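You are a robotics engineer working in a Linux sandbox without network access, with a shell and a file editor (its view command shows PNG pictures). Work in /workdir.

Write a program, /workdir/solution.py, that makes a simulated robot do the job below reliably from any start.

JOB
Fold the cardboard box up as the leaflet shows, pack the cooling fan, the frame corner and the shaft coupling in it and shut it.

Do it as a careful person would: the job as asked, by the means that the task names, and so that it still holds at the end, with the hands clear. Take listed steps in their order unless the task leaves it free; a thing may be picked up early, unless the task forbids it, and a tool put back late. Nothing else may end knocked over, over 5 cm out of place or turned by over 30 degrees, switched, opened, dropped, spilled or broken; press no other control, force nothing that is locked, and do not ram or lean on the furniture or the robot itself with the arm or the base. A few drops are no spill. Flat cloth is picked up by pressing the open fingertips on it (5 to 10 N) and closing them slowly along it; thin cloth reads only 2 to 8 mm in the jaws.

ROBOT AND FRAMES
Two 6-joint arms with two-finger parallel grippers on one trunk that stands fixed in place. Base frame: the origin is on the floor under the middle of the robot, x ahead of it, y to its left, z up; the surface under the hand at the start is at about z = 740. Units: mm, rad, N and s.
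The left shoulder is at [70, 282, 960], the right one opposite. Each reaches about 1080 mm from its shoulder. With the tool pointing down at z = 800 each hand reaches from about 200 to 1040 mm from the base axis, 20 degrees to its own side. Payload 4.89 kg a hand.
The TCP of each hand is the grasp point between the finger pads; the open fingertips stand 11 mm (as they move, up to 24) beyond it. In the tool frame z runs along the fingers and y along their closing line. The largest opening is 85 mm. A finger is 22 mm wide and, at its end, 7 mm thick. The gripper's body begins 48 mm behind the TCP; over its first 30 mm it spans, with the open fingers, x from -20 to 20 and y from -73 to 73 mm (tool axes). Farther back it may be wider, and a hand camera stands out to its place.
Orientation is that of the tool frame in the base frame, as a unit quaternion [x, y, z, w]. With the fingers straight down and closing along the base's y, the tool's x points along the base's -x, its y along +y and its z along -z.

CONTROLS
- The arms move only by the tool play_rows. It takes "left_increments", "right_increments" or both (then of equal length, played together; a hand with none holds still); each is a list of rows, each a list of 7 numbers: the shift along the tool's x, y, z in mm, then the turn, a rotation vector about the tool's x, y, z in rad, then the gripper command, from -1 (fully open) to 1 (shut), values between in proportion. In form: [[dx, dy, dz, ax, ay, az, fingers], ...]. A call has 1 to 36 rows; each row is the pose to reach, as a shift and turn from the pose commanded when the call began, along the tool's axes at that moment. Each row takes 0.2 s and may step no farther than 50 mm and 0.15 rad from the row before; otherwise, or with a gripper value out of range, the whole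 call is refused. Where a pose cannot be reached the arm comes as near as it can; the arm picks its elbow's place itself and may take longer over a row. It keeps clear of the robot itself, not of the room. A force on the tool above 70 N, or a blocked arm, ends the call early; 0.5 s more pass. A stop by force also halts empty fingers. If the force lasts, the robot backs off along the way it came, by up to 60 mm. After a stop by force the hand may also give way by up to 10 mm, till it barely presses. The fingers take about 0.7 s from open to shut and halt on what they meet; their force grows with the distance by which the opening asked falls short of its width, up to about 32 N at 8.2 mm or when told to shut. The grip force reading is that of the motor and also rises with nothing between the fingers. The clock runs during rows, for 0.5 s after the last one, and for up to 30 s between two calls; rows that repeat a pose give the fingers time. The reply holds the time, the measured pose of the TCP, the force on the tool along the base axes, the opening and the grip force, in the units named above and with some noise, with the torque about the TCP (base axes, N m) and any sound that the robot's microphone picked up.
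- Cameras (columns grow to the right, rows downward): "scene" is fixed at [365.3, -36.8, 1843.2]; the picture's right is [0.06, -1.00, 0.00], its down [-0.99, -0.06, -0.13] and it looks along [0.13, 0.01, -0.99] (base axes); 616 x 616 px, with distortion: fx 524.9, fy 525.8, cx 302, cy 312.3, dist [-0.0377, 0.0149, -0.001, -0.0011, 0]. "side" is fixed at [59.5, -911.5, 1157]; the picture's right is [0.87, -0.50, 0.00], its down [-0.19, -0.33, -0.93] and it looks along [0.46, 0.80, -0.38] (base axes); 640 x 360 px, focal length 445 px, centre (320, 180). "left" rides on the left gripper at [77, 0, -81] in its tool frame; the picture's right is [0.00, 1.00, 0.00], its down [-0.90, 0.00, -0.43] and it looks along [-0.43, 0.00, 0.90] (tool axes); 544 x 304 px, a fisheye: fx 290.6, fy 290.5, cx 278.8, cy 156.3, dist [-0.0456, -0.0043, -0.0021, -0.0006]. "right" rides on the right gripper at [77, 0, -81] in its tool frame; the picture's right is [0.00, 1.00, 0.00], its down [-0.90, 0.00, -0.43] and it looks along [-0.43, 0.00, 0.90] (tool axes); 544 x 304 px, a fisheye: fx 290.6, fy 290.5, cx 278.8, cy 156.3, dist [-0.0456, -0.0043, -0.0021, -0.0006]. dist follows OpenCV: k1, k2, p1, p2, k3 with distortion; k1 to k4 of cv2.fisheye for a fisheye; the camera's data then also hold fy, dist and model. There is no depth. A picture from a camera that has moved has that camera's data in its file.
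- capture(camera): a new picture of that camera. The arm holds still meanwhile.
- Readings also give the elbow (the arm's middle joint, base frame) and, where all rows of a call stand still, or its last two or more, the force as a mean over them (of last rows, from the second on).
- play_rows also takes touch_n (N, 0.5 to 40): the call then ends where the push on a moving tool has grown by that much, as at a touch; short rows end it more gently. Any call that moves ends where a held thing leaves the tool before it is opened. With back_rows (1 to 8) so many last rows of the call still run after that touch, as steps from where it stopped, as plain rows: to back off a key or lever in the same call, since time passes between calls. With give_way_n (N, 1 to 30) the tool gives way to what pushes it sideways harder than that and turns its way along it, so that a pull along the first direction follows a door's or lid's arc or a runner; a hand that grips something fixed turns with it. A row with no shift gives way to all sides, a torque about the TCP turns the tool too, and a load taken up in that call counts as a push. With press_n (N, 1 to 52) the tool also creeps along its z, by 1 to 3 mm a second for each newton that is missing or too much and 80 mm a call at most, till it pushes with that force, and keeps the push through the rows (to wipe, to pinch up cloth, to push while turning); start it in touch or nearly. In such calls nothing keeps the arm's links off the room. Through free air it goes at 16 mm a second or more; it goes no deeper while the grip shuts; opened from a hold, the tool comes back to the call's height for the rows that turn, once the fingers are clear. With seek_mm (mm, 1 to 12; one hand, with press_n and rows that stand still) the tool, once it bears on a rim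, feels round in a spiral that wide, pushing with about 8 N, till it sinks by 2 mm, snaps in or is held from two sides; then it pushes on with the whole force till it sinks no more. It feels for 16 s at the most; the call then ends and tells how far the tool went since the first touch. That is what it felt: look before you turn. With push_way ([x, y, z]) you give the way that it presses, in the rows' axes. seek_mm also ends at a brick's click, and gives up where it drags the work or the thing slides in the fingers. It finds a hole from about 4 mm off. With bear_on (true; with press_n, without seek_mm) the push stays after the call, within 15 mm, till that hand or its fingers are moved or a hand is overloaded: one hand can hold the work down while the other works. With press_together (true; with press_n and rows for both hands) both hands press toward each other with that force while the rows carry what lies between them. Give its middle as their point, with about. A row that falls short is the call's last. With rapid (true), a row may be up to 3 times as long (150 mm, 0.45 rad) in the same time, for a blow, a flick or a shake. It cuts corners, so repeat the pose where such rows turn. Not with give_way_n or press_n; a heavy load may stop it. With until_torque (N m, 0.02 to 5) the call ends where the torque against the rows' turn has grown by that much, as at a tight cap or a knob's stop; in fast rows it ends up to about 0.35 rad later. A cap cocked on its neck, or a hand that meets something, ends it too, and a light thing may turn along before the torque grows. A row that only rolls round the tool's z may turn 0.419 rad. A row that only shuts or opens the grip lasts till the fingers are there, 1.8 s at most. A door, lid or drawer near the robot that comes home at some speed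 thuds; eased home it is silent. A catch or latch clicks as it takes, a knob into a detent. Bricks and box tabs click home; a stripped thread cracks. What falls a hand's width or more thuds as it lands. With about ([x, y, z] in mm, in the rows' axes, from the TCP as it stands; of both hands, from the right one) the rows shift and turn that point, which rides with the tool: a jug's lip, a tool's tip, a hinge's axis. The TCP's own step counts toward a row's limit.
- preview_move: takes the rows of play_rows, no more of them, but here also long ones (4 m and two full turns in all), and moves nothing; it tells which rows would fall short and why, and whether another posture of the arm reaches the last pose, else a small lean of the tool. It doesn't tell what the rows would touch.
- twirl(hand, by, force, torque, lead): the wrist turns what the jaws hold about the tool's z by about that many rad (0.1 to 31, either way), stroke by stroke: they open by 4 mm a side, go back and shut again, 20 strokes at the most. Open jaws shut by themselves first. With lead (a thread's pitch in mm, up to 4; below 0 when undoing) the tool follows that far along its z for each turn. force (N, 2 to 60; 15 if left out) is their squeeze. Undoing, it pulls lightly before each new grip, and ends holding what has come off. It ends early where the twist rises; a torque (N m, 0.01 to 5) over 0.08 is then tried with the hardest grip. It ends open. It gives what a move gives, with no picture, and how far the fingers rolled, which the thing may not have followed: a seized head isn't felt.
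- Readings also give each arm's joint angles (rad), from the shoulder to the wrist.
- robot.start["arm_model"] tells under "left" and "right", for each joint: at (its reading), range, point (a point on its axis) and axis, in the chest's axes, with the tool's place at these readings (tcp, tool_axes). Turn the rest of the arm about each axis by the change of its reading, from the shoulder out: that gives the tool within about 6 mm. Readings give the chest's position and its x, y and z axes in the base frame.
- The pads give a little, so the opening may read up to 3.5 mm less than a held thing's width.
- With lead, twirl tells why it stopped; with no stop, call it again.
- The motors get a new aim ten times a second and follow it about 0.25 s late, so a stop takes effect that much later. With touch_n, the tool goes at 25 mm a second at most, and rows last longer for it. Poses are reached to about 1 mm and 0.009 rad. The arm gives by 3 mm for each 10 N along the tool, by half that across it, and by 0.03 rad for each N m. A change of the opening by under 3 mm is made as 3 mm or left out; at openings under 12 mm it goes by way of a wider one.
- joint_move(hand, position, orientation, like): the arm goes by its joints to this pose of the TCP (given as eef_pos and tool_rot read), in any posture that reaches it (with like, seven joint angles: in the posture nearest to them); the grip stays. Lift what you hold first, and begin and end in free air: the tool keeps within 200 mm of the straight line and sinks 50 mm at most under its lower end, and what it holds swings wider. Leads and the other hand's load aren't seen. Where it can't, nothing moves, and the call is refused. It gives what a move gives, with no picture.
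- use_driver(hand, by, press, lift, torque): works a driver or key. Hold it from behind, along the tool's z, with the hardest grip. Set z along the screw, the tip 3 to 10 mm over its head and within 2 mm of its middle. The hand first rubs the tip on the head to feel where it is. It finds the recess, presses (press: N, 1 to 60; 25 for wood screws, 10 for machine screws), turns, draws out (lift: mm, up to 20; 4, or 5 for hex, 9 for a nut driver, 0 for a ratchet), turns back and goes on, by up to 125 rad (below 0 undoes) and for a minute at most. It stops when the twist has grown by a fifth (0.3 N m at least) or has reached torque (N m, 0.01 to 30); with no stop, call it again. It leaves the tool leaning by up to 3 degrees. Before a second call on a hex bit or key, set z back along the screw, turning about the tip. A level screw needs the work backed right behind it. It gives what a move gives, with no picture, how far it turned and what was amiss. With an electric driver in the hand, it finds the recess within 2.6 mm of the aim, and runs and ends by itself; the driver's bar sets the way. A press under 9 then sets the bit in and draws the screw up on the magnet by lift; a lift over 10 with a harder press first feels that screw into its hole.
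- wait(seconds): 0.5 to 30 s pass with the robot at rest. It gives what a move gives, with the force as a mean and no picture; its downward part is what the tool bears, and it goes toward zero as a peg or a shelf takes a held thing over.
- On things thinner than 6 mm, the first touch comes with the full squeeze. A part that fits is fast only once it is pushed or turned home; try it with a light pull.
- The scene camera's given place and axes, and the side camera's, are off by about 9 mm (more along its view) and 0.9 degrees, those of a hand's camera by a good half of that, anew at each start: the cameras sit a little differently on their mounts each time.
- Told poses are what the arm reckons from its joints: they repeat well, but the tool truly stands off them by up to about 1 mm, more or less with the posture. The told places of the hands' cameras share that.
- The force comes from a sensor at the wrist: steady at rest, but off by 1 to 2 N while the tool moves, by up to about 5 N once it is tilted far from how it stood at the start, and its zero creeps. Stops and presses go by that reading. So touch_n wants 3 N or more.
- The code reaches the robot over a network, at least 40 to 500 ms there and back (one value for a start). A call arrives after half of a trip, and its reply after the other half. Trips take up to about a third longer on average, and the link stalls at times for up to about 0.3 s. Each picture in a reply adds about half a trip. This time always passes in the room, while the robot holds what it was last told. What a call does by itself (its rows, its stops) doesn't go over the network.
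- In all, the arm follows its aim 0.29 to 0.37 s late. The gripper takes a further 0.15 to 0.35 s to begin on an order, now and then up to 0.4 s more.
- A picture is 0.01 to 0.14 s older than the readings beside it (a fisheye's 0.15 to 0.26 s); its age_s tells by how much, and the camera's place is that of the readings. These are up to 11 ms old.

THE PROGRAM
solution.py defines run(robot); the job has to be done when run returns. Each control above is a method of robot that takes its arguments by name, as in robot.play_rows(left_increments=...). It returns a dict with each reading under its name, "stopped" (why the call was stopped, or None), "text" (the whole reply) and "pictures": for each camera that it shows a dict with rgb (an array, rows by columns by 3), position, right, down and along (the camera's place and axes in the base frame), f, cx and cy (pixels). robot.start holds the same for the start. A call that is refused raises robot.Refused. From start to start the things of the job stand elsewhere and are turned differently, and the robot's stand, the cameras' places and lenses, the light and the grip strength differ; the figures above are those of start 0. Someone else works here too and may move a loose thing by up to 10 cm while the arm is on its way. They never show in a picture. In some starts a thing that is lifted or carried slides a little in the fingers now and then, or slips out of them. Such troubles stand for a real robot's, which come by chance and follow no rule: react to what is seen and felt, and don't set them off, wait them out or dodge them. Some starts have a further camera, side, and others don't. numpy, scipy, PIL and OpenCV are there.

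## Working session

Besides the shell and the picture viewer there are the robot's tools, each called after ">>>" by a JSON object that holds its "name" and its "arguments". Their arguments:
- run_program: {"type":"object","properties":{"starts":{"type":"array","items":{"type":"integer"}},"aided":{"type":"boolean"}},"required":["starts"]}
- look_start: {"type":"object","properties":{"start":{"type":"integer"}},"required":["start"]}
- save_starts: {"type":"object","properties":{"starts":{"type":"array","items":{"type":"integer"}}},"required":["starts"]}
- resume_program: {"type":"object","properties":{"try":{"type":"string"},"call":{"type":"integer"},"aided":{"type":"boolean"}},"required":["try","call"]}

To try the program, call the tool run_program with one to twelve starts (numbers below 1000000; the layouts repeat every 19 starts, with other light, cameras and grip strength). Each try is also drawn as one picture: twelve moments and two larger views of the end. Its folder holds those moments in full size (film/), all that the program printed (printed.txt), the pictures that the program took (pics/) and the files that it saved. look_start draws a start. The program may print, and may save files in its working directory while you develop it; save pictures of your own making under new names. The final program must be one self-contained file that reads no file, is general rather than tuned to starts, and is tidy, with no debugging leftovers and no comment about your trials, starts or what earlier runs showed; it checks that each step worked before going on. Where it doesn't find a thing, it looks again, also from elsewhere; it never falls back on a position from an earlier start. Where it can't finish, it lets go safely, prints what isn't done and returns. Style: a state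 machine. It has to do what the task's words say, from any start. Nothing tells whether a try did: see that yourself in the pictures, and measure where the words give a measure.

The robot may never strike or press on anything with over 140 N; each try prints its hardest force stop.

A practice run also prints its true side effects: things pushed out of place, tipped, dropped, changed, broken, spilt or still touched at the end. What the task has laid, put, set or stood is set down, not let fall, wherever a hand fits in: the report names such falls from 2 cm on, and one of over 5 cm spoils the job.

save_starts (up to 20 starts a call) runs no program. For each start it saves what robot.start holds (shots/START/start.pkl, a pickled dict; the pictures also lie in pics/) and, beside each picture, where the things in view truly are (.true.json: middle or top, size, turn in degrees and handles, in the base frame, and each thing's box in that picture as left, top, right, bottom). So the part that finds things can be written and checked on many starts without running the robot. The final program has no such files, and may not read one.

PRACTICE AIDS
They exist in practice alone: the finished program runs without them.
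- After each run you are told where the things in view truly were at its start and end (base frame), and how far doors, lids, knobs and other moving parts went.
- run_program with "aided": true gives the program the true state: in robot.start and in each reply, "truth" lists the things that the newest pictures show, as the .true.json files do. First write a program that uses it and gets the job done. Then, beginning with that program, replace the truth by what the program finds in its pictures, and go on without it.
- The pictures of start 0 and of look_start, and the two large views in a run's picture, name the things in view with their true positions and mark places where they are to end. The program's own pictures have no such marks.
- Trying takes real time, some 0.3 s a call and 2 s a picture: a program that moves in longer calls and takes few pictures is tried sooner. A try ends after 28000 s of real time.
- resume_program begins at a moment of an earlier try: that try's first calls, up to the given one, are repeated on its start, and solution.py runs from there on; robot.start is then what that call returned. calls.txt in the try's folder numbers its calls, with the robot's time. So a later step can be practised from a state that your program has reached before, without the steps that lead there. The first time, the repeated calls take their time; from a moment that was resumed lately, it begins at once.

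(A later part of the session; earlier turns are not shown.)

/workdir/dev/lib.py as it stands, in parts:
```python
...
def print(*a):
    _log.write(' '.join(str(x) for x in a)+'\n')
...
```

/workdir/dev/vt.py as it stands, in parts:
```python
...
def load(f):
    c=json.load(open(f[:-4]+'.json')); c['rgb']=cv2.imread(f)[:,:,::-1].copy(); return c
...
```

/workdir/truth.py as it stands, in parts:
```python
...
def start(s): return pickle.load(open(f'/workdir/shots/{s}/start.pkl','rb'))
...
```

```bash
cd /workdir && cat src/p4.py
```

```text
# ---------------------------------------------------------------------------------------------
# Where to lay the box for a step

class Planner:
    """Finds places for the box that leave room for the fingers and keep the wrists in reach."""

    WRIST, WANTED = 260, 8

    def __init__(self, arms, site):
        self.arms, self.site = arms, site

    def body_margin(self, shape, poses):
        outline = np.vstack(panel_outlines(shape))[::2, :2]
        middle = np.array([(-60.0, 60), (-60, -60), (-50, -250)])
        return np.minimum(self.site.least(self.site.room, poses, outline) - 5,
                          self.site.least(self.site.footing, poses, middle))

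    def work_margin(self, task, poses):
        site = self.site
        margins = [site.least(site.room, poses, outline_points(zone, 12)[0]) for zone in task.zones]
        margins += [site.least(site.footing, poses, probe[None]) - 12 for probe in task.probes]
        for hand, path in key_poses(task).items():
            for to in path:
                wrist = (to.tip - to.axes[:, 2] * self.WRIST)[:2]
                at = placed(np.transpose(poses), np.tile(wrist, (len(poses), 1)))
                margins.append(at[:, 0] - 170)
                margins += [np.linalg.norm(at - base, axis=1) - (270 if name == hand else 240)
                            for name, base in self.arms.bases.items()]
        return np.min(margins, 0)

    def will_do(self, state, pose, margin):
        task = TASKS[state]
        return self.work_margin(task, [pose])[0] >= margin and self.arms.can_reach(pose, key_poses(task))

    def best_place(self, state, shape, pose, margin):
        """The place that suits this step and as many of the next ones as may be, or None."""
        turns = (-20, -10, 0, 10, 20) if shape else (pose[2],)
        grid = np.meshgrid(np.arange(320, 700, 10), pose[1] + np.arange(-200, 301, 10), turns)
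        poses = np.stack(grid, -1).reshape(-1, 3)
        score = -0.1 * np.linalg.norm(poses[:, :2] - pose[:2], axis=1) - 3 * abs(poses[:, 2]) * bool(shape)
        later, least = dict(shape), None
        for step, task in TASKS.items():
            if step.value < state.value:
                continue
            room = np.minimum(self.body_margin(later, poses), self.work_margin(task, poses))
            later.update(task.result)
            if least is None:
                least, suits = room, room >= self.WANTED
                score += 200 * np.minimum(room, self.WANTED + margin)
            elif shape:
                suits &= room >= self.WANTED
                least = np.where(suits, np.minimum(least, room), least)
                score += 100 * suits
        score += 2 * np.minimum(least, 25)
        lowest = min(0, self.body_margin(shape, [pose])[0] - 3)
        refused = []
        for k in np.argsort(-score)[:1500]:
            if any(np.abs(poses[k] - other).max() < 15 for other in refused):
                continue
            if self.body_margin(shape, np.linspace(pose, poses[k], 16)[1:]).min() < lowest:
                continue
            if self.arms.can_reach(poses[k], key_poses(TASKS[state])):
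                return poses[k]
            refused.append(poses[k])
            if len(refused) >= 12:
                break
        return None


# ---------------------------------------------------------------------------------------------
# The job

class Job:
    """The state machine.  Each state does one step, checks it and names the next state."""

    ATTEMPTS, VIEW_HEIGHT, CARRY_HEIGHT = 5, 235, 74

    def __init__(self, robot):
        self.robot, self.arms = robot, Arms(robot)
        self.cameras = {name: Camera(name) for name in ("scene", *HANDS)}
        self.site = Site()
        self.planner = Planner(self.arms, self.site)
        self.state, self.failures = State.SURVEY, Counter()
        self.pose, self.shape = None, {}
        self.held, self.carried = None, None
        self.hints, self.packed = {}, []
        self.steps = {
            State.SURVEY: self.survey,
            State.FAR_SIDE: lambda: self.fold_panel(FAR_SIDE),
            State.NEAR_SIDE: lambda: self.fold_panel(NEAR_SIDE),
            State.BACK_EARS: lambda: self.fold_ears("right", "back"),
            State.FRONT_EARS: lambda: self.fold_ears("left", "front"),
            State.FRONT_WALL: self.raise_front_wall,
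            State.INNER_WALL: self.lock_inner_wall,
            State.FAR_WING: lambda: self.fold_panel(FAR_WING),
            State.NEAR_WING: lambda: self.fold_panel(NEAR_WING),
            State.FLAP: lambda: self.fold_panel(FLAP),
            State.BACK_WALL: self.raise_back_wall,
            State.PACK: self.pack_part,
            State.SHUT: self.shut_lid,
        }

    def run(self):
        while self.state is not State.DONE:
            try:
                self.state = self.steps[self.state]()
            except (Trouble, self.robot.Refused) as trouble:
                print(f"{self.state.name}: {trouble}")
                self.failures[self.state, len(self.packed)] += 1
                self.recover()
                if self.setbacks() >= self.ATTEMPTS:
                    left = [step.name for step in self.steps if step.value >= self.state.value]
                    print("Not done:", ", ".join(left))
                    return
        print("The box is folded, packed and shut.")

    def next_state(self):
        return State(self.state.value + 1)

    def setbacks(self):
        return self.failures[self.state, len(self.packed)]

    def recover(self):
        """Lets go of everything, draws both hands back and finds the box again."""
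        for action in (self.put_down, self.withdraw, self.look):
            try:
                if self.pose is not None:
                    action()
            except (Trouble, self.robot.Refused) as trouble:
                print(f"While letting go: {trouble}")

    def withdraw(self):
        self.held = None
        paths = {}
        for hand in HANDS:
            self.arms.sync(hand)
            tip, axes, width, _ = self.arms.now(hand)
            opening = min(85, self.arms.width(hand) + 16) if width == 0 and self.arms.width(hand) > 1.5 else width
            behind_lid = self.state is State.SHUT and hand == "right" and tip[2] < 150
            back = np.array([0, -330, 130]) if behind_lid else tip - axes[:, 2] * 20 + ZZ * 30
            paths[hand] = [To(width=opening), REST, To(back, rows=4), To((*back[:2], max(back[2], 130 + 110 * behind_lid)))]
        self.arms.play(paths, exact=False)

    # -- Looking ------------------------------------------------------------------------------

    def capture(self, name):
        return View(self.cameras[name], self.robot.capture(camera=name)["pictures"][name])

    def set_pose(self, pose):
        self.pose = self.arms.frame = np.array(pose, float)

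    def view_pose(self, hand, roll=0):
        """From where a hand's camera sees its half of the box."""
        on_lid_half = self.state.value >= State.FAR_WING.value
        y = {"left": (120, 90), "right": (-190, -255)}[hand][on_lid_half]
        axes = turn(ZZ, roll) @ DOWN
        tip = np.array([0, y, self.VIEW_HEIGHT + 45 * (self.shape.get("lid", 0) > 15)]) + axes[:, 0] * 40
        tip += turn(ZZ, -self.pose[2]) @ XX * max(0, 375 - placed(self.pose, tip)[0])
        return To(tip, axes, 85)

    def go_to_views(self, hands):
        paths = {}
        for hand in hands:
            here, there = self.arms.now(hand), self.view_pose(hand)
            if np.linalg.norm(here.tip - there.tip) > 25 or np.trace(here.axes.T @ there.axes) < 2.9:
                paths[hand] = [To((*here.tip[:2], max(here.tip[2], 110))), there]
        if paths:
            self.arms.travel(paths)

    def look(self, **creases):
        """Finds the box with the free hands' cameras.  The creases named are measured, each
        within the angles given; the angles found are returned."""
        for attempt in range(4):
            hands = [hand for hand in HANDS if not (self.held and self.held.hand == hand)
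                     and not (self.carried and hand == "left")]
            self.go_to_views(hands)
            views = [self.capture(hand) for hand in hands]
            fit = self.fit_box(views, self.pose, creases)
            if fit.quality < 0.75:
                guess = search_box(views, fit.shape, self.pose, 140, 30)
                fit = max(fit, self.fit_box(views, guess, creases), key=lambda f: f.quality)
            if fit.quality >= 0.6:
                far = np.linalg.norm(fit.pose[:2] - self.pose[:2]) > 45
                self.set_pose(fit.pose)
                self.shape.update({name: fit.shape[name] for name in creases})
                if not far:
                    return views
            elif self.held:
                self.release()
            elif attempt:
                self.set_pose(search_box([self.capture("scene")], self.shape, self.pose, 200, 45))
        raise Trouble("the box can't be made out")

    def fit_box(self, views, pose, creases):
        shape = dict(self.shape)
        for name, (low, high) in creases.items():
            shape[name] = scan_crease(views, shape, pose, name, range(low, high + 1, 5))
        return BoxFit(views, shape, pose)

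    def survey(self):
        """Finds the flat blank, calibrates the hands' cameras on it and maps the table."""
        arms = self.arms
        self.pose, arms.frame = None, np.zeros(3)
        back = 90 * bool(self.setbacks())
        tips = {hand: arms.now(hand).tip for hand in HANDS}
        arms.travel({hand: [To((*tip[:2], max(tip[2], 300)), width=85), To((max(tip[0] - back, 380), tip[1], 310))]
                     for hand, tip in tips.items()})
        scene = self.capture("scene")
        self.set_pose(search_box([scene], {}, np.array([480, -100, 0.0]), 400, 180))
        if abs(self.pose[2]) > 70:
            self.pose = None
            raise Trouble("no blank is seen lying with its front to the left")
        views = []
        for roll in (55, -55, 0):
            poses = {hand: self.view_pose(hand, roll * SIDE[hand]) for hand in HANDS}
            arms.travel({hand: [to._replace(tip=to.tip + ZZ * 60 * (not views)), to] for hand, to in poses.items()})
            views += [self.capture(hand) for hand in HANDS]
        cameras = [self.cameras[hand] for hand in HANDS]
        for camera in cameras:
            camera.fix = np.zeros(6)
        fit = BoxFit(views, {}, search_box(views[-2:], {}, self.pose, 140, 15), cameras, (14, 8, 4, 3))
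        if min(BoxFit([view], {}, fit.pose, spans=()).quality for view in views) < 0.7:
            raise Trouble("the views of the blank disagree")
        self.set_pose(fit.pose)
        for view in views:
            view.camera.tint = view.white
            self.site.add(view)
        self.site.add_blank(self.pose)
        self.site.update()
        self.note_hints([scene, *views[::2]], placed(self.pose, (80, 330)), 330)
        return self.next_state()

    # -- Holding and shifting the box -----------------------------------------------------------

    def release(self):
        if self.held:
            hand, self.held = self.held.hand, None
            self.arms.sync(hand)
            tip = self.arms.now(hand).tip
            self.arms.travel({hand: [To(tip + ZZ * 25, rows=2), To((*tip[:2], 110))]})

    def prepare(self):
        """Lays the box where the state's step can be done, pins it there and looks once more."""
        task, arms = TASKS[self.state], self.arms
        self.make_room()
        hold = task.hold
        if hold is None:
            self.release()
            self.look()
        elif not self.held or self.held[:3] != hold[:3]:
            self.release()
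            worker = next(hand for hand in HANDS if hand != hold.hand)
            self.go_to_views([worker])
            tip = arms.now(hold.hand).tip
            arms.travel({hold.hand: [To((*tip[:2], max(tip[2], 110))), hold.at(120), hold.at(72)]})
            arms.lower(hold.hand, hold.at(16))
            if not -1 < arms.feel(hold.hand, hold.at(-6)).tip[2] < 12:
                raise Trouble("the holding hand is not on the card")
            arms.press(hold.hand, hold.force, bear_on=True)
            self.held = hold
            self.look()
            if not self.held or np.linalg.norm(arms.now(hold.hand).tip[:2] - (0, hold.y)) > 14:
                raise Trouble("the box has been moved")
        elif self.held != hold:
            arms.press(hold.hand, hold.force, bear_on=True)
            self.held = hold
            self.look()
        return task

    def make_room(self):
        margin = 6 * self.setbacks()
        turned = self.shape and abs(self.pose[2]) > 22
        if not turned and self.planner.will_do(self.state, self.pose, margin):
            return
        self.release()
        for _ in range(3):
            self.look()
            place = self.planner.best_place(self.state, self.shape, self.pose, margin)
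            if place is None:
                raise Trouble("there is no room for this step")
            if np.abs(place - self.pose).max() < 4:
                return
            (self.carry_box if self.shape else self.drag_blank)(place)
            self.look()
            if np.abs(place - self.pose).max() < 4 or self.planner.will_do(self.state, self.pose, 0):
                return

    def slide_path(self, to, place):
        """The path of a hand that keeps a pose on the box while that slides to a place."""
        back = turn(ZZ, -self.pose[2])
        return [To(back @ (placed(pose, to.tip) - (*self.pose[:2], TABLE_Z)), turn(ZZ, pose[2] - self.pose[2]) @ to.axes)
                for pose in np.linspace(self.pose, place, 13)[1:]]

    def drag_blank(self, place):
        """Slides the flat blank under the open fingertips, which creep a little on the card."""
        arms = self.arms
        arms.travel({"right": [To((0, -45, 110), DOWN, 85), To((0, -45, 45))]})
        arms.lower("right", To((0, -45, 12)))
        arms.feel("right", To((0, -45, -6)))
        arms.press("right", 15)
        arms.press("right", 15, self.slide_path(arms.now("right"), place + 0.15 * (place - self.pose)))
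        self.set_pose(place)

    def grip_wall(self, hand, to, thickness):
        self.arms.travel({hand: [to._replace(tip=to.tip + ZZ * 85), to._replace(tip=to.tip + ZZ * 33)]})
        self.arms.lower(hand, to)
        self.arms.grip(hand, thickness - 2.5, thickness + 4, "wall")

    def carry_box(self, place):
        """Slides the box over the table by one of its walls."""
        arms = self.arms
        if self.shape.get("inner", 0) > 80:
            hand, other, grip, thickness = "left", "right", To(np.array([0, EAR_Y, 35]), DOWN, 40), 10
        else:
            hand, other, grip, thickness = "right", "left", To(np.array([98, 0, 37]), CROSS["right"], 40), 4
        aside = self.view_pose(other)
        aside = aside._replace(tip=aside.tip + YY * 70 * SIDE[other])
        arms.travel({other: [aside]})
< truncated lines 319-320 >
...e), REST], other: self.slide_path(aside, place)}, exact=False)
        self.set_pose(place)
        arms.move(hand, To(width=35), REST, To((*grip.tip[:2], 110)))

    # -- Folding --------------------------------------------------------------------------------

    def get_under(self, fold, lifted, force=16, radius=None):
        """Brings the pad under a panel's edge.  A panel that lies flat is first lifted by the
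        friction of the pad pressed against that edge, so that its crease keeps a gap open."""
        arms, hand, length = self.arms, fold.hand, fold.length
        arms.travel({hand: [fold.pad(length + 7, 110, 8), fold.pad(length + 7, 48, 8)]})
        arms.lower(hand, fold.pad(length + 7, 8, 8))
        table = fold.pad_of(arms.feel(hand, fold.pad(length + 7, -7, 8)))[1]
        if not lifted:
            arms.press(hand, force, [fold.pad(length + 4, table, 8), REST], way=-fold.way)
            out, up = fold.pad_of(arms.now(hand))
            if abs(out + 0.17 * force - length) > 6 or arms.force(hand) @ fold.way < 0.4 * force:
                raise Trouble(f"the edge of the {fold.name} panel is not felt")
            give = 0.33 * force
            r = (radius or length) - give
            arms.move(hand, *[fold.pad(out - r + r * cs(a)[0], up + r * cs(a)[1], 8)
                              for a in np.linspace(0, fold.lift, 7)[1:]])
            out, up = fold.pad_of(arms.now(hand))
            arms.move(hand, fold.pad(out + give + 6, up, 8), fold.pad(length + 8, 0.6 * up, 14))
        arms.move(hand, fold.pad(length + 8, table + 6, 20), fold.pad(length + 8, table + 2.5, 20), REST,
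                  fold.pad(length - 3, table + 2, 20, rows=2))

    def fold_panel(self, fold):
        task = self.prepare()
        self.get_under(fold, self.shape.get(fold.name, 0) > 12)
        up = [fold.pushing(a) for a in (15, 22, 30, 40, 50, 60, 70, 80, 90)]
        over = [fold.pushing(a) for a in np.linspace(90, fold.bend, 7)[1:]]
        back = [fold.pushing(a) for a in np.linspace(fold.bend, 90, 5)[1:]]
        self.arms.move(fold.hand, *up, REST, *over, To(rows=fold.dwell), *back,
                       fold.pad(15, fold.radius + 2), fold.pad(15, 90))
        before, self.shape = self.shape, {**self.shape, **task.result}
        try:
            self.look(**{fold.name: (0, 120)})
        except Trouble:
            self.shape = before
            raise
        angle = self.shape[fold.name]
        if not fold.rest[0] <= angle <= fold.rest[1]:
            self.shape = before if angle < 12 else {**(self.shape if angle > 60 else before), fold.name: angle}
            raise Trouble(f"the {fold.name} panel stands at {angle:.0f} degrees")
        return self.next_state()

    def fold_ears(self, hand, end):
        """Takes each ear by its faces and bends it well past square, as it springs back."""
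        arms, sy = self.arms, SIDE[hand]
        self.prepare()
        for side, sx in (("far", 1), ("near", -1)):
            name = f"{side} {end} ear"
            if self.shape[name] > 75:
                continue
            start = max(self.shape[name], -22)
            arms.travel({hand: [ear_pose(sx, sy, start, 45, 100), ear_pose(sx, sy, start, 45, 68)]})
            arms.lower(hand, ear_pose(sx, sy, start, 45))
            arms.grip(hand, 1.2, 7, name)
            arms.move(hand, *[ear_pose(sx, sy, a) for a in np.linspace(start, 158, 26)[1:]], To(rows=5))
            arms.check_grip(hand, 1.2, 7, name)
            self.shape[name] = TASKS[self.state].result[name]
            arms.move(hand, *[ear_pose(sx, sy, a) for a in np.linspace(158, 90, 11)[1:]],
                      To(width=25), REST, slowly(ear_pose(sx, sy, 90, 25, 95), 2))
        self.look()
        return self.next_state()

    def raise_front_wall(self):
        """Lifts the front wall by the inner wall that hangs on it, and leads that over the ears."""
        task = self.prepare()
        self.get_under(INNER_WALL, False, force=13, radius=64)

        def at(y, z, tilt=0):
            return INNER_WALL.pad(y - INNER_WALL.crease, z, tilt)

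        self.arms.move("left", at(194, 11, 20), at(191, 22, 20), at(184, 35, 20), REST, at(170, 50, 20),
                       at(151, 69, 14), at(130, 85, 7), at(107, 95), at(82, 98), REST,
                       at(62, 94), at(48, 82), at(42, 68), To(rows=5),
                       at(48, 82), at(62, 94), at(82, 102), at(105, 108), at(120, 125), To((0, 110, 170)))
        self.shape.update(task.result)
        self.look(front=(0, 90))
        if self.shape["front"] < 25:
            self.shape.update(front=0, rim=0, inner=0)
            raise Trouble("the front wall has not come up")
        return self.next_state()

    def lock_inner_wall(self):
        """Rolls the inner wall over the ears, pinches it to the front wall and presses its tabs home."""
        arms, hand = self.arms, "left"
        task = self.prepare()
        if self.shape["inner"] < 80:
            arms.clicks = 0
            arms.travel({hand: [peg_pose(150, 140, 20, 60)]})
            arms.move(hand, peg_pose(148, 82, 20, 60, 3), peg_pose(120, 85, 20, 60), peg_pose(92, 85, 20, 60),
                      peg_pose(68, 78, 20, 60), REST, peg_pose(58, 72, 20, 60), peg_pose(52, 64, 20, 60), REST,
                      peg_pose(50, 58, 14, 34, 4), REST, peg_pose(52, 40, 5, 33, 3), peg_pose(52, 18, 0, 32, 4), REST)
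            arms.move(hand, To((0, 66, 6), DOWN, 34, 3), To((0, 71, 7), width=0), To((0, 78, 13), rows=7), REST)
            arms.check_grip(hand, 7, 14, "doubled front wall")
            arms.move(hand, To((0, 78, 6), rows=4), REST, To((0, EAR_Y, 8), width=30, rows=3), REST, To((0, EAR_Y, 100)))
            self.shape.update(task.result)
        for x in (0, 53, -53):
            arms.travel({hand: [To((x, 77, 95), DOWN, 0), To((x, 77, 72))]})
            if not 55 < arms.feel(hand, To((x, 77, 50))).tip[2] < 68:
                raise Trouble("the front wall's rim is not felt")
            arms.press(hand, 10)
            arms.press(hand, 33, [To(rows=8)])
            arms.move(hand, To((x, 77, 90), rows=3))
            if arms.clicks >= 2:
                self.look()
                return self.next_state()
        raise Trouble("the tabs have not clicked home")

    def raise_back_wall(self):
        """With the front wall held, raises lid and back wall by the far wing."""
        arms = self.arms
        task = self.prepare()
        start = self.shape.get("back", 0)
        self.grip_wall("left", FRONT_GRIP._replace(tip=np.array(FRONT_GRIP.tip)), 10)
        arms.travel({"right": [To((88, -260, 110 + 2 * start), lean(-YY, 20) @ CROSS["left"], 40), wing_pose(start, 40, 50)]})
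        arms.lower("right", wing_pose(start, 40))
        arms.grip("right", 1.2, 7, "wing")
        arms.move("right", *[wing_pose(a) for a in np.linspace(start, 92, 16)[1:]], To(rows=20))
        arms.move("right", *[wing_pose(a) for a in np.linspace(92, 42, 8)[1:]], REST, To(width=40), REST,
                  wing_pose(42, 40, 45), To((90, -190, 230), lean(-YY, 10) @ CROSS["left"]))
        arms.move("left", To(width=40), REST, To((-60, EAR_Y, 110)))
        self.shape.update(task.result)
        self.look(back=(0, 90), lid=(0, 30))
        if self.shape["back"] < 25:
            raise Trouble("the back wall has not come up")
        return self.next_state()

    # -- Packing --------------------------------------------------------------------------------

    def sight(self, view, part, centre, reach):
        hidden = cv2.dilate(view.box_mask(self.shape, self.pose), disc(3))
        return PartFinder(view, hidden, centre, reach).find(part)

    def note_hints(self, views, centre, reach):
        """Remembers where the parts are best seen; each is looked for again before it is taken."""
        for part in PARTS:
            best = max((self.sight(view, part, centre, reach) for view in views), key=lambda s: s.score)
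            if best.score > 0.22 and part not in self.packed:
                self.hints[part] = best.at

    def view_table(self, at, height):
        """A picture of a spot of the table (base frame) by the left hand's camera."""
        arms = self.arms
        arms.frame = np.zeros(3)
        tip = arms.now("left").tip
        spot = (max(at[0] - 0.3 * height, 340), at[1])
        arms.travel({"left": [To((*tip[:2], max(tip[2], 110))), To((*spot, height), DOWN, 85)]})
        arms.frame = self.pose
        return self.capture("left")

    def find_part(self, part):
        for attempt in range(6):
            if attempt in (2, 4) or part not in self.hints:
                self.hints.pop(part, None)
                views = [self.view_table(placed(self.pose, (0, 160 + 50 * attempt)), 270), self.capture("scene")]
                self.note_hints(views, placed(self.pose, (30, 200)), 360)
            if part in self.hints:
                hint = self.hints[part]
                seen = self.sight(self.view_table(hint, 155 + 70 * (attempt % 2)), part, hint, 170)
                if seen.score > 0.3:
                    self.hints[part] = seen.at
                    if np.linalg.norm(seen.at - hint) > 30 or attempt % 2:
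                        seen = self.sight(self.view_table(seen.at, 155), part, seen.at, 45)
                    if seen.score > 0.42:
                        self.hints[part] = seen.at
                        return seen
        raise Trouble(f"the {part.name} is not found")

    def grip_turn(self, part, seen):
        """The roll at which the open fingers stand farthest from the other things."""
        others = [at for other, at in self.hints.items() if other is not part and other not in self.packed]
        rolls = np.arange(-60, 61, 15) if part is COUPLING else wrap(seen.turn + np.array([0, 90]), 180)

        def worth(roll):
            fingers = placed((*seen.at, roll), [(0, 45), (0, -45)])
            gaps = [np.linalg.norm(fingers - at, axis=1).min() for at in others]
            return min([70, *gaps]) - 0.15 * abs(roll)

        return max(rolls, key=worth)

    def pick(self, part):
        arms, hand = self.arms, "left"
        seen = self.find_part(part)
        arms.frame = np.r_[seen.at, self.grip_turn(part, seen)]
        try:
            opening = part.size + 26
            arms.travel({hand: [To((0, 0, 110), DOWN, opening), To((0, 0, 56))]})
            arms.lower(hand, To((0, 0, 16)))
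            ground = arms.feel(hand, To((0, 0, -7))).tip[2]
            arms.move(hand, To((0, 0, ground + 3)), To(width=part.size + 8), REST)
            arms.move(hand, To(tip=(0, 0, ground + 2.5 + finger_length(0) - finger_length(part.size)), width=0)._replace(
                tip=(0, 0, ground + 2.5 - finger_length(0) + finger_length(part.size))), REST, REST)
            arms.check_grip(hand, part.size - 6 if part is not CORNER else 22, max(part.size + 4, 33), part.name)
            self.carried = part
            arms.move(hand, To((0, 0, 30), rows=3), To((0, 0, self.CARRY_HEIGHT)), carrying=True)
            arms.check_grip(hand, 17, 46, part.name)
        finally:
            arms.frame = self.pose

    def set_down(self, at):
        """Lowers the carried part at a spot of the box frame till it stands, and lets go."""
        arms, hand = self.arms, "left"
        arms.move(hand, To((*at, 16)), touch_n=5, carrying=True) or arms.feel(hand, To((*at, -12)), carrying=True)
        tip = arms.now(hand).tip
        if tip[2] > 20:
            arms.move(hand, To((*at, self.CARRY_HEIGHT)), carrying=True)
            raise Trouble(f"something is in the way of the {self.carried.name}")
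        opening = arms.width(hand) + 14
        rise = finger_length(0) - finger_length(opening)
        arms.move(hand, To(tip + ZZ * (0.5 + rise), width=opening), REST, REST)
        self.carried = None
        arms.move(hand, To((*at, 50), rows=3), To((*at, 110)))

    def put_down(self):
        """Sets a part that is still in the hand back where it was taken from."""
        part, arms = self.carried, self.arms
        if part and arms.width("left") > 12:
            arms.frame = np.r_[self.hints[part], 0]
            try:
                tip = arms.now("left").tip
                arms.travel({"left": [To((*tip[:2], self.CARRY_HEIGHT)), To((0, 0, self.CARRY_HEIGHT))]})
                self.set_down((0, 0))
            finally:
                arms.frame = self.pose
        self.carried = None

    def pack_part(self):
        arms, hand = self.arms, "left"
        part = next(part for part in PARTS if part not in self.packed)
        self.pick(part)
        for _ in range(3):
            arms.move(hand, To((*part.slot, self.CARRY_HEIGHT), DOWN), REST, carrying=True, step=25)
            self.look()
            if np.linalg.norm(arms.now(hand).tip[:2] - part.slot) < 4:
                break
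        arms.check_grip(hand, 17, 46, part.name)
        self.set_down(part.slot)
        self.view_table(self.pose, 170)
        self.packed.append(part)
        return self.state if len(self.packed) < len(PARTS) else self.next_state()

    # -- Shutting -------------------------------------------------------------------------------

    def shut_lid(self):
        """The right hand brings the lid over while the left one first backs the box and then
        steers the flap in behind the front wall."""
        arms = self.arms
        task = self.prepare()
        back, lid = self.shape["back"] - 3, self.shape.get("lid", 0)
        arms.travel({"left": [front_pose(110, 110), front_pose(95, 70)],
                     "right": [To((0, -335, 240), lean(-YY, 30) @ DOWN, 0), To((0, -345, 160), lean(-YY, 60) @ DOWN),
                               To((0, -305, 90), lean(-YY, 75) @ DOWN)]})
        arms.play({"left": [front_pose(90, 48, 2), front_pose(83.5, 48, 2)],
                   "right": [push_pose(back, lid, 25, 100), push_pose(back, lid, 12), REST]})
        arms.move("right", *[push_pose(back + k * (90 - back), max(lid, 15 * k)) for k in (0.15, 0.4, 0.7, 1)],
                  push_pose(90, max(lid, 28)), push_pose(90, max(lid, 40)), REST,
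                  cup_pose(42, rows=4), REST, cup_pose(50), cup_pose(58), REST)
        arms.move("left", front_pose(115, 55), front_pose(125, 110), flap_pose(58, 55, 15), REST)
        for stretch in ([(58, 55), (59, 65), (60, 75)], [(61, 85), (62, 95), (63, 105)],
                        [(66, 111), (69, 112)], [(73, 111), (77, 109)]):
            arms.play({"left": [flap_pose(a, f, rows=2) for a, f in stretch] + [REST],
                       "right": [cup_pose(a, rows=2) for a, _ in stretch] + [REST]})
        arms.move("left", front_pose(90, 75), REST)
        arms.move("right", cup_pose(84, rows=2), cup_pose(91, rows=2), REST, cup_pose(91, 15, 3), REST)
        self.shape.update(task.result)
        self.look(lid=(40, 95), flap=(40, 90))
        if self.shape["lid"] + self.shape["back"] < 172:
            raise Trouble("the lid is not shut")
        return self.next_state()


def run(robot):
    Job(robot).run()
```

```bash
cd /workdir && sed -n 312,326p src/p4.py; python3 -c "
import pickle
d=pickle.load(open('shots/5/start.pkl','rb'))
for k,v in d.items():
    if k in('pictures',): print(k,list(v.keys()), list(v['left'].keys()))
    elif k=='text': pass
    else: print(k,str(v)[:600])
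"; ls dev runs | head -80; cat mont.py; cat truth.py; cat pr.sh
```

```text
        if self.shape.get("inner", 0) > 80:
            hand, other, grip, thickness = "left", "right", To(np.array([0, EAR_Y, 35]), DOWN, 40), 10
        else:
            hand, other, grip, thickness = "right", "left", To(np.array([98, 0, 37]), CROSS["right"], 40), 4
        aside = self.view_pose(other)
        aside = aside._replace(tip=aside.tip + YY * 70 * SIDE[other])
        arms.travel({other: [aside]})
        self.grip_wall(hand, grip, thickness)
        arms.play({hand: [*self.slide_path(grip, place), REST], other: self.slide_path(aside, place)}, exact=False)
        self.set_pose(place)
        arms.move(hand, To(width=35), REST, To((*grip.tip[:2], 110)))

    # -- Folding --------------------------------------------------------------------------------

    def get_under(self, fold, lifted, force=16, radius=None):
stopped None
time_s 0.0
left_eef_pos [558.9, 282.1, 1034.5]
left_tool_rot [0.0, 1.0, 0.0, 0.0]
left_contact_force [0.0, 0.0, 0.0]
left_wrist_torque [0.0, 0.0, 0.0]
left_width 85.2
left_grip_force 0.0
left_joint angles [0.007, 0.054, 0.0, 1.796, 1.85, 1.571, 0.007]
left_elbow [83.2, 413.0, 1384.0]
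right_eef_pos [602.5, -308.0, 1018.2]
right_tool_rot [-0.001, 1.0, 0.0, -0.001]
right_contact_force [0.0, 0.0, 0.0]
right_wrist_torque [0.0, 0.0, 0.0]
right_width 85.2
right_grip_force 0.1
right_joint angles [-0.04, 0.152, 0.0, 1.73, 1.88, 1.571, -0.042]
right_elbow [125.1, -416.0, 1380.0]
chest position [-0.1, -0.0, 960.0]
chest axes [[1.0, 0.0, 0.0], [0.0, 1.0, 0.0], [0.0, 0.0, 1.0]]
pictures ['scene', 'right', 'left', 'side'] ['position', 'right', 'down', 'along', 'f', 'cx', 'cy', 'fy', 'dist', 'model', 'age_s', 'rgb']
arm_model {'left': {'at': [0.00768, 0.05376, 0.0, 1.79594, 1.8504, 1.57027, 0.00768], 'range': [[-2.96706, 2.96706], [-1.65806, 1.95477], [0.0, 0.0], [0.03491, 2.86234], [-1.15192, 4.76475], [-2.96706, 2.96706], [-3.05433, 3.05433]], 'point': [[60.0, 420.0, 0.0], [59.0, 282.0, 0.0], [59.0, 282.0, 0.0], [82.8, 412.8, 424.4], [459.6, 410.0, 316.4], [458.7, 283.0, 316.4], [558.7, 282.2, 216.5]], 'axis': [[0.0, 0.0, -1.0], [0.0076, 1.0, 0.0], [0.0, 0.0, 0.0], [0.0076, 1.0, 0.0], [-0.0076, -1.0, 0.0], [1.0, -0.0076, 0.0006], [-0.0005, 0.0005, 1.0]], 'slides': [False, False, False, False, False, False, False]
dev:
e1.py
e10.py
e2.py
e3.py
e4.py
e5.py
e6.py
e7.py
e8.py
e9.py
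lay.txt
lay_.py
lib.py
vt.py

runs:
002_start0
003_start0
004_start0
005_start0
006_start0
007_start5
008_start5
009_start5
010_start5
011_start18
011_start5
012_start5
013_start5
014_start5
015_start5
016_start5
017_start5
018_start5
019_start5
020_start5
021_start5
022_start5
023_start5
024_start5
025_start0
025_start1
025_start10
025_start2
025_start3
025_start4
025_start6
025_start7
025_start8
025_start9
#!/usr/bin/env python3
import sys,glob,cv2,numpy as np,os,json
# usage: mont.py run(or -1) pattern [cols] [scale] [from] [to]
runs=sorted(glob.glob('/workdir/runs/*'))
a=sys.argv
run=runs[int(a[1])] if a[1].startswith('-') else [r for r in runs if os.path.basename(r).startswith(a[1])][0]
pats=a[2].split(','); cols=int(a[3]) if len(a)>3 else 3; W=int(a[4]) if len(a)>4 else 640
fs=sorted(f for p in pats for f in glob.glob(f'{run}/pics/*{p}*.png') if not os.path.basename(f).startswith('000'))
fs=fs[int(a[5]) if len(a)>5 else 0:int(a[6]) if len(a)>6 else None]
ims=[]
for f in fs:
    im=cv2.imread(f)
    if 'scene' in f or 'side' in f:
        c=json.load(open(f[:-4]+'.json'))
        try: ctr=np.array([t for t in json.load(open(f'/workdir/shots/{int(run.split("start")[1].split("_")[0])%19}/pics/000_scene.true.json'))['things'] if t['name']=='cardboard box'][0]['centre'])
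        except Exception as e: ctr=np.array([440,-190,740.])
        if os.environ.get('CTR'): ctr=np.array(eval(os.environ['CTR']),float)
        d=ctr+[0,0,40]-np.array(c['position']); z=d@c['along']; u=c['cx']+c['f']*(d@c['right'])/z; v=c['cy']+c['f']*(d@c['down'])/z
        hw=c['f']*float(os.environ.get('HW',270))/z; s=W/(2*hw)
        im=cv2.warpAffine(im,np.array([[s,0,W/2-s*u],[0,s,W*.33-s*v]]),(W,int(W*.66)),flags=cv2.INTER_CUBIC)
    else:
        im=cv2.resize(im[::-1,::-1],(W,int(W*304/544)),interpolation=cv2.INTER_CUBIC); im=np.vstack([im,np.zeros((int(W*.66)-im.shape[0],W,3),np.uint8)])
    im=np.clip((im/255.)**.8*255,0,255).astype(np.uint8)
    cv2.putText(im,os.path.basename(f)[:-4],(5,18),0,.55,(0,255,255),1); ims.append(im)
while len(ims)%cols: ims.append(ims[0]*0)
cv2.imwrite('/workdir/tmp/a.png',np.vstack([np.hstack(ims[i:i+cols]) for i in range(0,len(ims),cols)]))
print(run,len(fs))
import json,glob,numpy as np,pickle,cv2
def things(s):
    T={}
    for f in glob.glob(f'/workdir/shots/{s}/pics/*.true.json'):
        for t in json.load(open(f))['things']: T[t['name']]=t
    return T
def start(s): return pickle.load(open(f'/workdir/shots/{s}/start.pkl','rb'))
def project(c,P):
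    d=np.asarray(P,float)-np.array(c['position']); x=d@np.array(c['right']); y=d@np.array(c['down']); z=d@np.array(c['along'])
    if c.get('model')=='fisheye':
        r=np.hypot(x,y); t=np.arctan2(r,z); k=c['dist']; td=t*(1+k[0]*t**2+k[1]*t**4+k[2]*t**6+k[3]*t**8); s=td/np.maximum(r,1e-9); a,b=x*s,y*s
    else:
        a,b=x/z,y/z
        if 'dist' in c:
            k1,k2,p1,p2,k3=c['dist']; r2=a*a+b*b; g=1+k1*r2+k2*r2**2+k3*r2**3
            a,b=a*g+2*p1*a*b+p2*(r2+2*a*a),b*g+p1*(r2+2*b*b)+2*p2*a*b
    return np.stack([c['cx']+c['f']*a,c['cy']+c.get('fy',c['f'])*b],-1)
#!/bin/bash
d=$(ls -d /workdir/runs/* | tail -${1:-1} | head -1); cat $d/log.txt; tail -5 $d/printed.txt
```

```bash
cd /workdir && cat dev/lib.py | head -150; cat dev/vt.py; nproc; free -g
```

```text
import numpy as np, cv2, time, re
from scipy.spatial.transform import Rotation as Rot
np.set_printoptions(precision=1,suppress=True,linewidth=200)
H=('left','right')
_log=open('log.txt','w',buffering=1)
def print(*a):
    _log.write(' '.join(str(x) for x in a)+'\n')
def unit(v):
    v=np.asarray(v,float); return v/np.linalg.norm(v)
def rot(ax,deg):
    if isinstance(ax,str): ax=np.eye(3)['xyz'.index(ax)]
    return Rot.from_rotvec(unit(ax)*np.radians(deg)).as_matrix()
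DOWN=np.diag([-1.,1.,-1.])
def tipz(w):
    # fingertip reach beyond the TCP for opening w
    y=36.8-(85-w)/2
    return 11+np.sqrt(57.4**2-y*y)-np.sqrt(57.4**2-36.8**2)
def gcmd(w): return float(np.clip(1-2*w/85,-1,1))
class Arms:
    def __init__(s,robot):
        s.robot=robot; s.last=robot.start; s.p={}; s.R={}; s.w={}
        for h in H:
            s.sync(h); s.w[h]=s.last[h+'_width']
            if s.w[h]<2: s.w[h]=0
            if s.w[h]>83: s.w[h]=85
        s.calls=0; s.seen={}; s.B=np.eye(3); s.o=np.zeros(3); s.T={}
        s.upd(s.last)
    def upd(s,r):
        for t in r.get('truth') or []: s.T[t['name'].replace('cardboard box ','')]=t
    def setbox(s,x,y,th):
        s.o=np.array([x,y,740.]); s.B=rot('z',th)
    def sync(s,h):
        s.p[h]=np.array(s.last[h+'_eef_pos']); s.R[h]=Rot.from_quat(s.last[h+'_tool_rot']).as_matrix()
    def tip(s,h,meas=False):
        if meas:
            p=np.array(s.last[h+'_eef_pos']); R=Rot.from_quat(s.last[h+'_tool_rot']).as_matrix()
        else: p,R=s.p[h],s.R[h]
        return s.B.T@(p+R[:,2]*tipz(s.w[h])-s.o)
    def ori(s,h): return s.B.T@s.R[h]
    def force(s,h): return s.B.T@np.array(s.last[h+'_contact_force'])
    def expand(s,h,wps,step):
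        # wps: (tip, R, w[, n]) in box frame -> list of base TCP poses
        out=[]; t0=s.tip(h); R0=s.ori(h); w0=s.w[h]
        for wp in wps:
            wp=list(wp)+[None]*(4-len(wp))
            t1=t0 if wp[0] is None else np.array(wp[0],float); R1=R0 if wp[1] is None else wp[1]; w1=w0 if wp[2] is None else wp[2]
            a=Rot.from_matrix(R0.T@R1).as_rotvec()
            n=max(wp[3] or 1,int(np.ceil(max(np.linalg.norm(t1-t0)/step,np.linalg.norm(a)/.13))))
            for k in range(1,n+1):
                R=s.B@R0@Rot.from_rotvec(a*k/n).as_matrix(); w=w0+(w1-w0)*k/n
                out.append((s.o+s.B@(t0+(t1-t0)*k/n)-R[:,2]*tipz(w),R,w1))
            t0,R0,w0=t1,R1,w1
        return out
    def play(s,left=None,right=None,step=35,**kw):
        P={h:s.expand(h,w,step) for h,w in(('left',left),('right',right)) if w}
        n=max(len(v) for v in P.values())
        for h in P: P[h]+= [P[h][-1]]*(n-len(P[h]))
        i=0
        while i<n:
            args={}
            for h in P:
                args[h+'_increments']=[[float(x) for x in(*(s.R[h].T@(p-s.p[h])),*Rot.from_matrix(s.R[h].T@R).as_rotvec(),gcmd(w))] for p,R,w in P[h][i:i+36]]
            r=s.robot.play_rows(**args,**kw); s.last=r; s.upd(r); s.calls+=1
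            m=re.search(r'stopped in row (\d+)',r['text']); k=int(m.group(1)) if m else min(36,n-i)
            for h in P:
                s.p[h],s.R[h],s.w[h]=P[h][i+k-1]
                if r['stopped'] or 'press_n' in kw or 'give_way_n' in kw or 'out of reach' in r['text']: s.sync(h)
            extra=[l for l in r['text'].split('\n') if not l.startswith(('left_','right_','chest','time_s','left joints','right joints','stops so far'))]
            if extra: print('   >>',' | '.join(extra).replace('the force on the tool changed by as much as was asked; the commanded pose now lies on the row\'s line, as far along as the tool got','touch'))
            if r['stopped'] and 'held thing left' in r['text']: i+=max(k-1,1); continue
            if r['stopped']: break
            i+=36
        return r
    def go(s,h,tip=None,R=None,w=None,n=None,**kw):
        return s.play(**{h:[(tip,R,w,n)]},**kw)
    def cap(s,*cams):
        for c in cams:
            r=s.robot.capture(camera=c); s.upd(r); s.calls+=1
        return r
    def show(s,msg='',parts=None):
        T={t['name'].replace('cardboard box ',''):t for t in s.last.get('truth') or []}
        a={n:t['now'] for n,t in T.items() if 'now' in t and abs(t['now']-s.seen.get(n,0))>0.7}; s.seen.update(a)
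        b=T.get('cardboard box')
        print(f"#{s.calls} {s.last['time_s']:.0f}s {msg}",*[f"{h[0].upper()} {s.tip(h,True)} F{s.force(h)} w{s.last[h+'_width']:.0f}" for h in H],a,(b['centre'],b['yaw'],b['tilt']) if b else '')
def cs(a): return np.cos(np.radians(a)),np.sin(np.radians(a))
ZZ=np.array([0,0,1.])
def hold(A,h,n=35):
    pw=[float(x) for x in A.R[h].T@np.array([0,0,-1.])]
    return A.go(h,None,n=10,press_n=n,bear_on=True,push_way=pw)
def lean(u,deg):
    # body of the tool displaced towards u
    return rot(np.cross(ZZ,u),deg)
STILL=(None,None,None,3)
def way(A,h,v): return [float(x) for x in A.ori(h).T@unit(v)]

def truthbox(A):
    """box pose from the aid"""
    b=A.T['cardboard box']; c=np.array(b['centre'][:2]); th=(b['yaw'])%360-180
    return c[0],c[1],th
XX=np.array([1.,0,0]); YY=np.array([0,1.,0])
CROSS={'left':rot('z',-90)@DOWN,'right':rot('z',90)@DOWN}
SIDE={'left':1,'right':-1}
def holdR(h,deg=35): return lean(YY*SIDE[h],deg)@DOWN
def press(A,h,n=45,rows=6):
    return A.go(h,None,n=rows,press_n=n,bear_on=True,push_way=way(A,h,-ZZ))
class Panel:
    """hinge at u*d, length L, pushed by the pad of the outer finger"""
    def __init__(s,A,h,name,u,d,L,off,R,W=30):
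        s.A=A; s.h=h; s.u=np.array(u,float); s.d=d; s.L=L; s.off=np.array(off,float); s.R=R; s.W=W; s.name=name
    def pose(s,x,z,phi=0):
        R=lean(s.u,phi); return (s.u*(s.d+x)+s.off+[0,0,z]-R@s.u*s.W/2,R@s.R,s.W)
    def pad(s):
        y=s.A.ori(s.h)[:,1]; p=s.A.tip(s.h,True)+y*s.W/2*np.sign(y@s.u)
        return p@s.u-s.d,p[2]
    def play(s,wp,**kw): return s.A.play(**{s.h:wp},**kw)
    def crease(s,amax=32,N=16,R=None):
        A=s.A; L=s.L; R=R or L
        s.play([s.pose(L+7,40,8),s.pose(L+7,7,8)+(3,)]); A.show('low')
        s.play([s.pose(L+7,-7,8)],touch_n=3,step=2); A.sync(s.h); s.zt=zt=s.pad()[1]; A.show(f'touched {zt:.1f}')
        s.play([s.pose(L+4,zt,8),STILL],press_n=N,push_way=way(A,s.h,-s.u)); A.show('pre')
        x0,z0=s.pad(); d=.33*N; r=R-d
        s.edge=x0+d
        s.play([s.pose(x0-r+r*cs(a)[0],z0+r*cs(a)[1],8) for a in np.linspace(0,amax,7)[1:]]); A.show(f'lifted edge {s.edge:.1f}')
        x,z=s.pad()
        s.play([s.pose(x+d+6,z,8),s.pose(L+8,z*.6,14),s.pose(L+8,zt+6,20),s.pose(L+8,zt+2.5,20),STILL]); A.show('back')
    def at(s,a,r):
        c,sn=cs(a)
        if a<=90:
            phi=np.interp(a,[30,90],[20,0])
            return s.pose((s.L-np.interp(a,[0,30,60,90],[3,3,6,0]))*c+1.5*sn,1.5+s.L*sn-np.interp(a,[10,30,60,90],[7,7,11,s.L-r]),phi)
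        return s.pose(r*c+1.5*sn,1.5+r*sn-1.5*c)
    def fold(s,b,r=44,dwell=10):
        A=s.A
        s.play([s.pose(s.L-3,s.zt+2,20)+(2,)]+[s.at(a,r) for a in (15,22,30,40,50,60,70,80,90)]+[STILL]); A.show('at 90')
        s.play([s.at(a,r) for a in np.linspace(90,b,7)[1:]]+[(None,None,None,dwell)]); A.show(f'at {b}')
        s.play([s.at(a,r) for a in np.linspace(b,90,5)[1:]]+[s.pose(15,r+2),s.pose(15,90)]); A.show('off')
def ear(A,h,sx,sy,top=158,dwell=5):
    r=45; z=41
    def pose(e,w,z=z):
        c,sn=cs(e)
        return (np.array([sx*(96.5-r*sn),sy*(78.2+r*c),z]),rot('z',sx*sy*(e-90))@DOWN,w)
    A.play(**{h:[pose(-22,45,90),pose(-22,45)+(3,),pose(-22,0)+(1,),STILL]},step=40); A.show('gripped')
    A.play(**{h:[pose(e,0) for e in np.linspace(-22,top,26)[1:]]+[(None,None,None,dwell)]}); A.show('turned')
    A.play(**{h:[pose(e,0) for e in np.linspace(top,90,11)[1:]]+[pose(90,25)+(1,),STILL,pose(90,25,90)+(2,)]}); A.show('off')
def front_up(A,h='left'):
    P=Panel(A,h,'inner wall',YY,140,58,[0,0,0],DOWN)
    P.crease(amax=42,N=13,R=64)
    def at(y,z,phi): return P.pose(y-140,z,phi)
    path=[(194,11,20),(191,22,20),(184,35,20),(170,50,20),(151,69,14),(130,85,7),(107,95,0),(82,98,0)]
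    P.play([at(195.5,P.zt+2,20)+(2,)]+[at(*p) for p in path[:3]]+[STILL]); A.show('chain 1')
import json,glob,numpy as np,cv2,truth
from dev.lay_ import LAY
def load(f):
    c=json.load(open(f[:-4]+'.json')); c['rgb']=cv2.imread(f)[:,:,::-1].copy(); return c
def pic(run,s,k): return load(glob.glob(f'/workdir/runs/{run}_start{s}/pics/{k}*.png')[0])
def tbox(s):
    b=truth.things(s%19)['cardboard box']; return np.array([*b['centre'][:2],b['yaw']%360-180.])
2
               total        used        free      shared  buff/cache   available
Mem:               3           0           3           0           0           3
Swap:              0           0           0
```

```bash
cd /workdir && ls runs/023_start5 runs/024_start5; head -8 runs/023_start5/calls.txt | cut -c1-200; head -5 runs/024_start5/calls.txt | cut -c1-200; head -8 runs/025_start1/calls.txt | cut -c1-200; cat mk.sh; cat dev/lay.txt | head -30
```

```text
runs/023_start5:
calls.txt
film
film.png
log.txt
pics
printed.txt
solution.py

runs/024_start5:
calls.txt
film
film.png
log.txt
pics
printed.txt
solution.py
1 0.2 s preview_move
2 0.7 s preview_move
3 1.1 s preview_move
4 2.5 s play_rows
1 0.2 s preview_move
2 0.8 s preview_move
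3 1.2 s preview_move
4 1.6 s preview_move
5 2.2 s preview_move
1 2.5 s play_rows
2 2.7 s capture
3 5.5 s play_rows
4 5.8 s capture
5 10.4 s play_rows
6 10.6 s capture
7 13.4 s play_rows
8 13.6 s capture
#!/bin/bash
cat /workdir/dev/lib.py "$@" > /workdir/solution.py
LAY=[(0, 424.0, -193.0, -1), (1, 445.0, -116.0, 20), (2, 429.0, -149.0, 26), (3, 506.0, -252.0, 22), (4, 482.0, -260.0, -20), (5, 472.0, -186.0, -6), (6, 456.0, -87.0, -30), (7, 423.0, -250.0, -25), (8, 431.0, -305.0, 35), (9, 420.0, -55.0, 1), (10, 459.0, -273.0, 22), (11, 382.0, -161.0, 10), (12, 397.0, -55.0, -1), (13, 512.0, -220.0, 15), (14, 480.0, -55.0, 19), (15, 428.0, -38.0, 2), (16, 405.0, -161.0, -16), (17, 534.0, -306.0, -3), (18, 412.0, -149.0, 8)]
```

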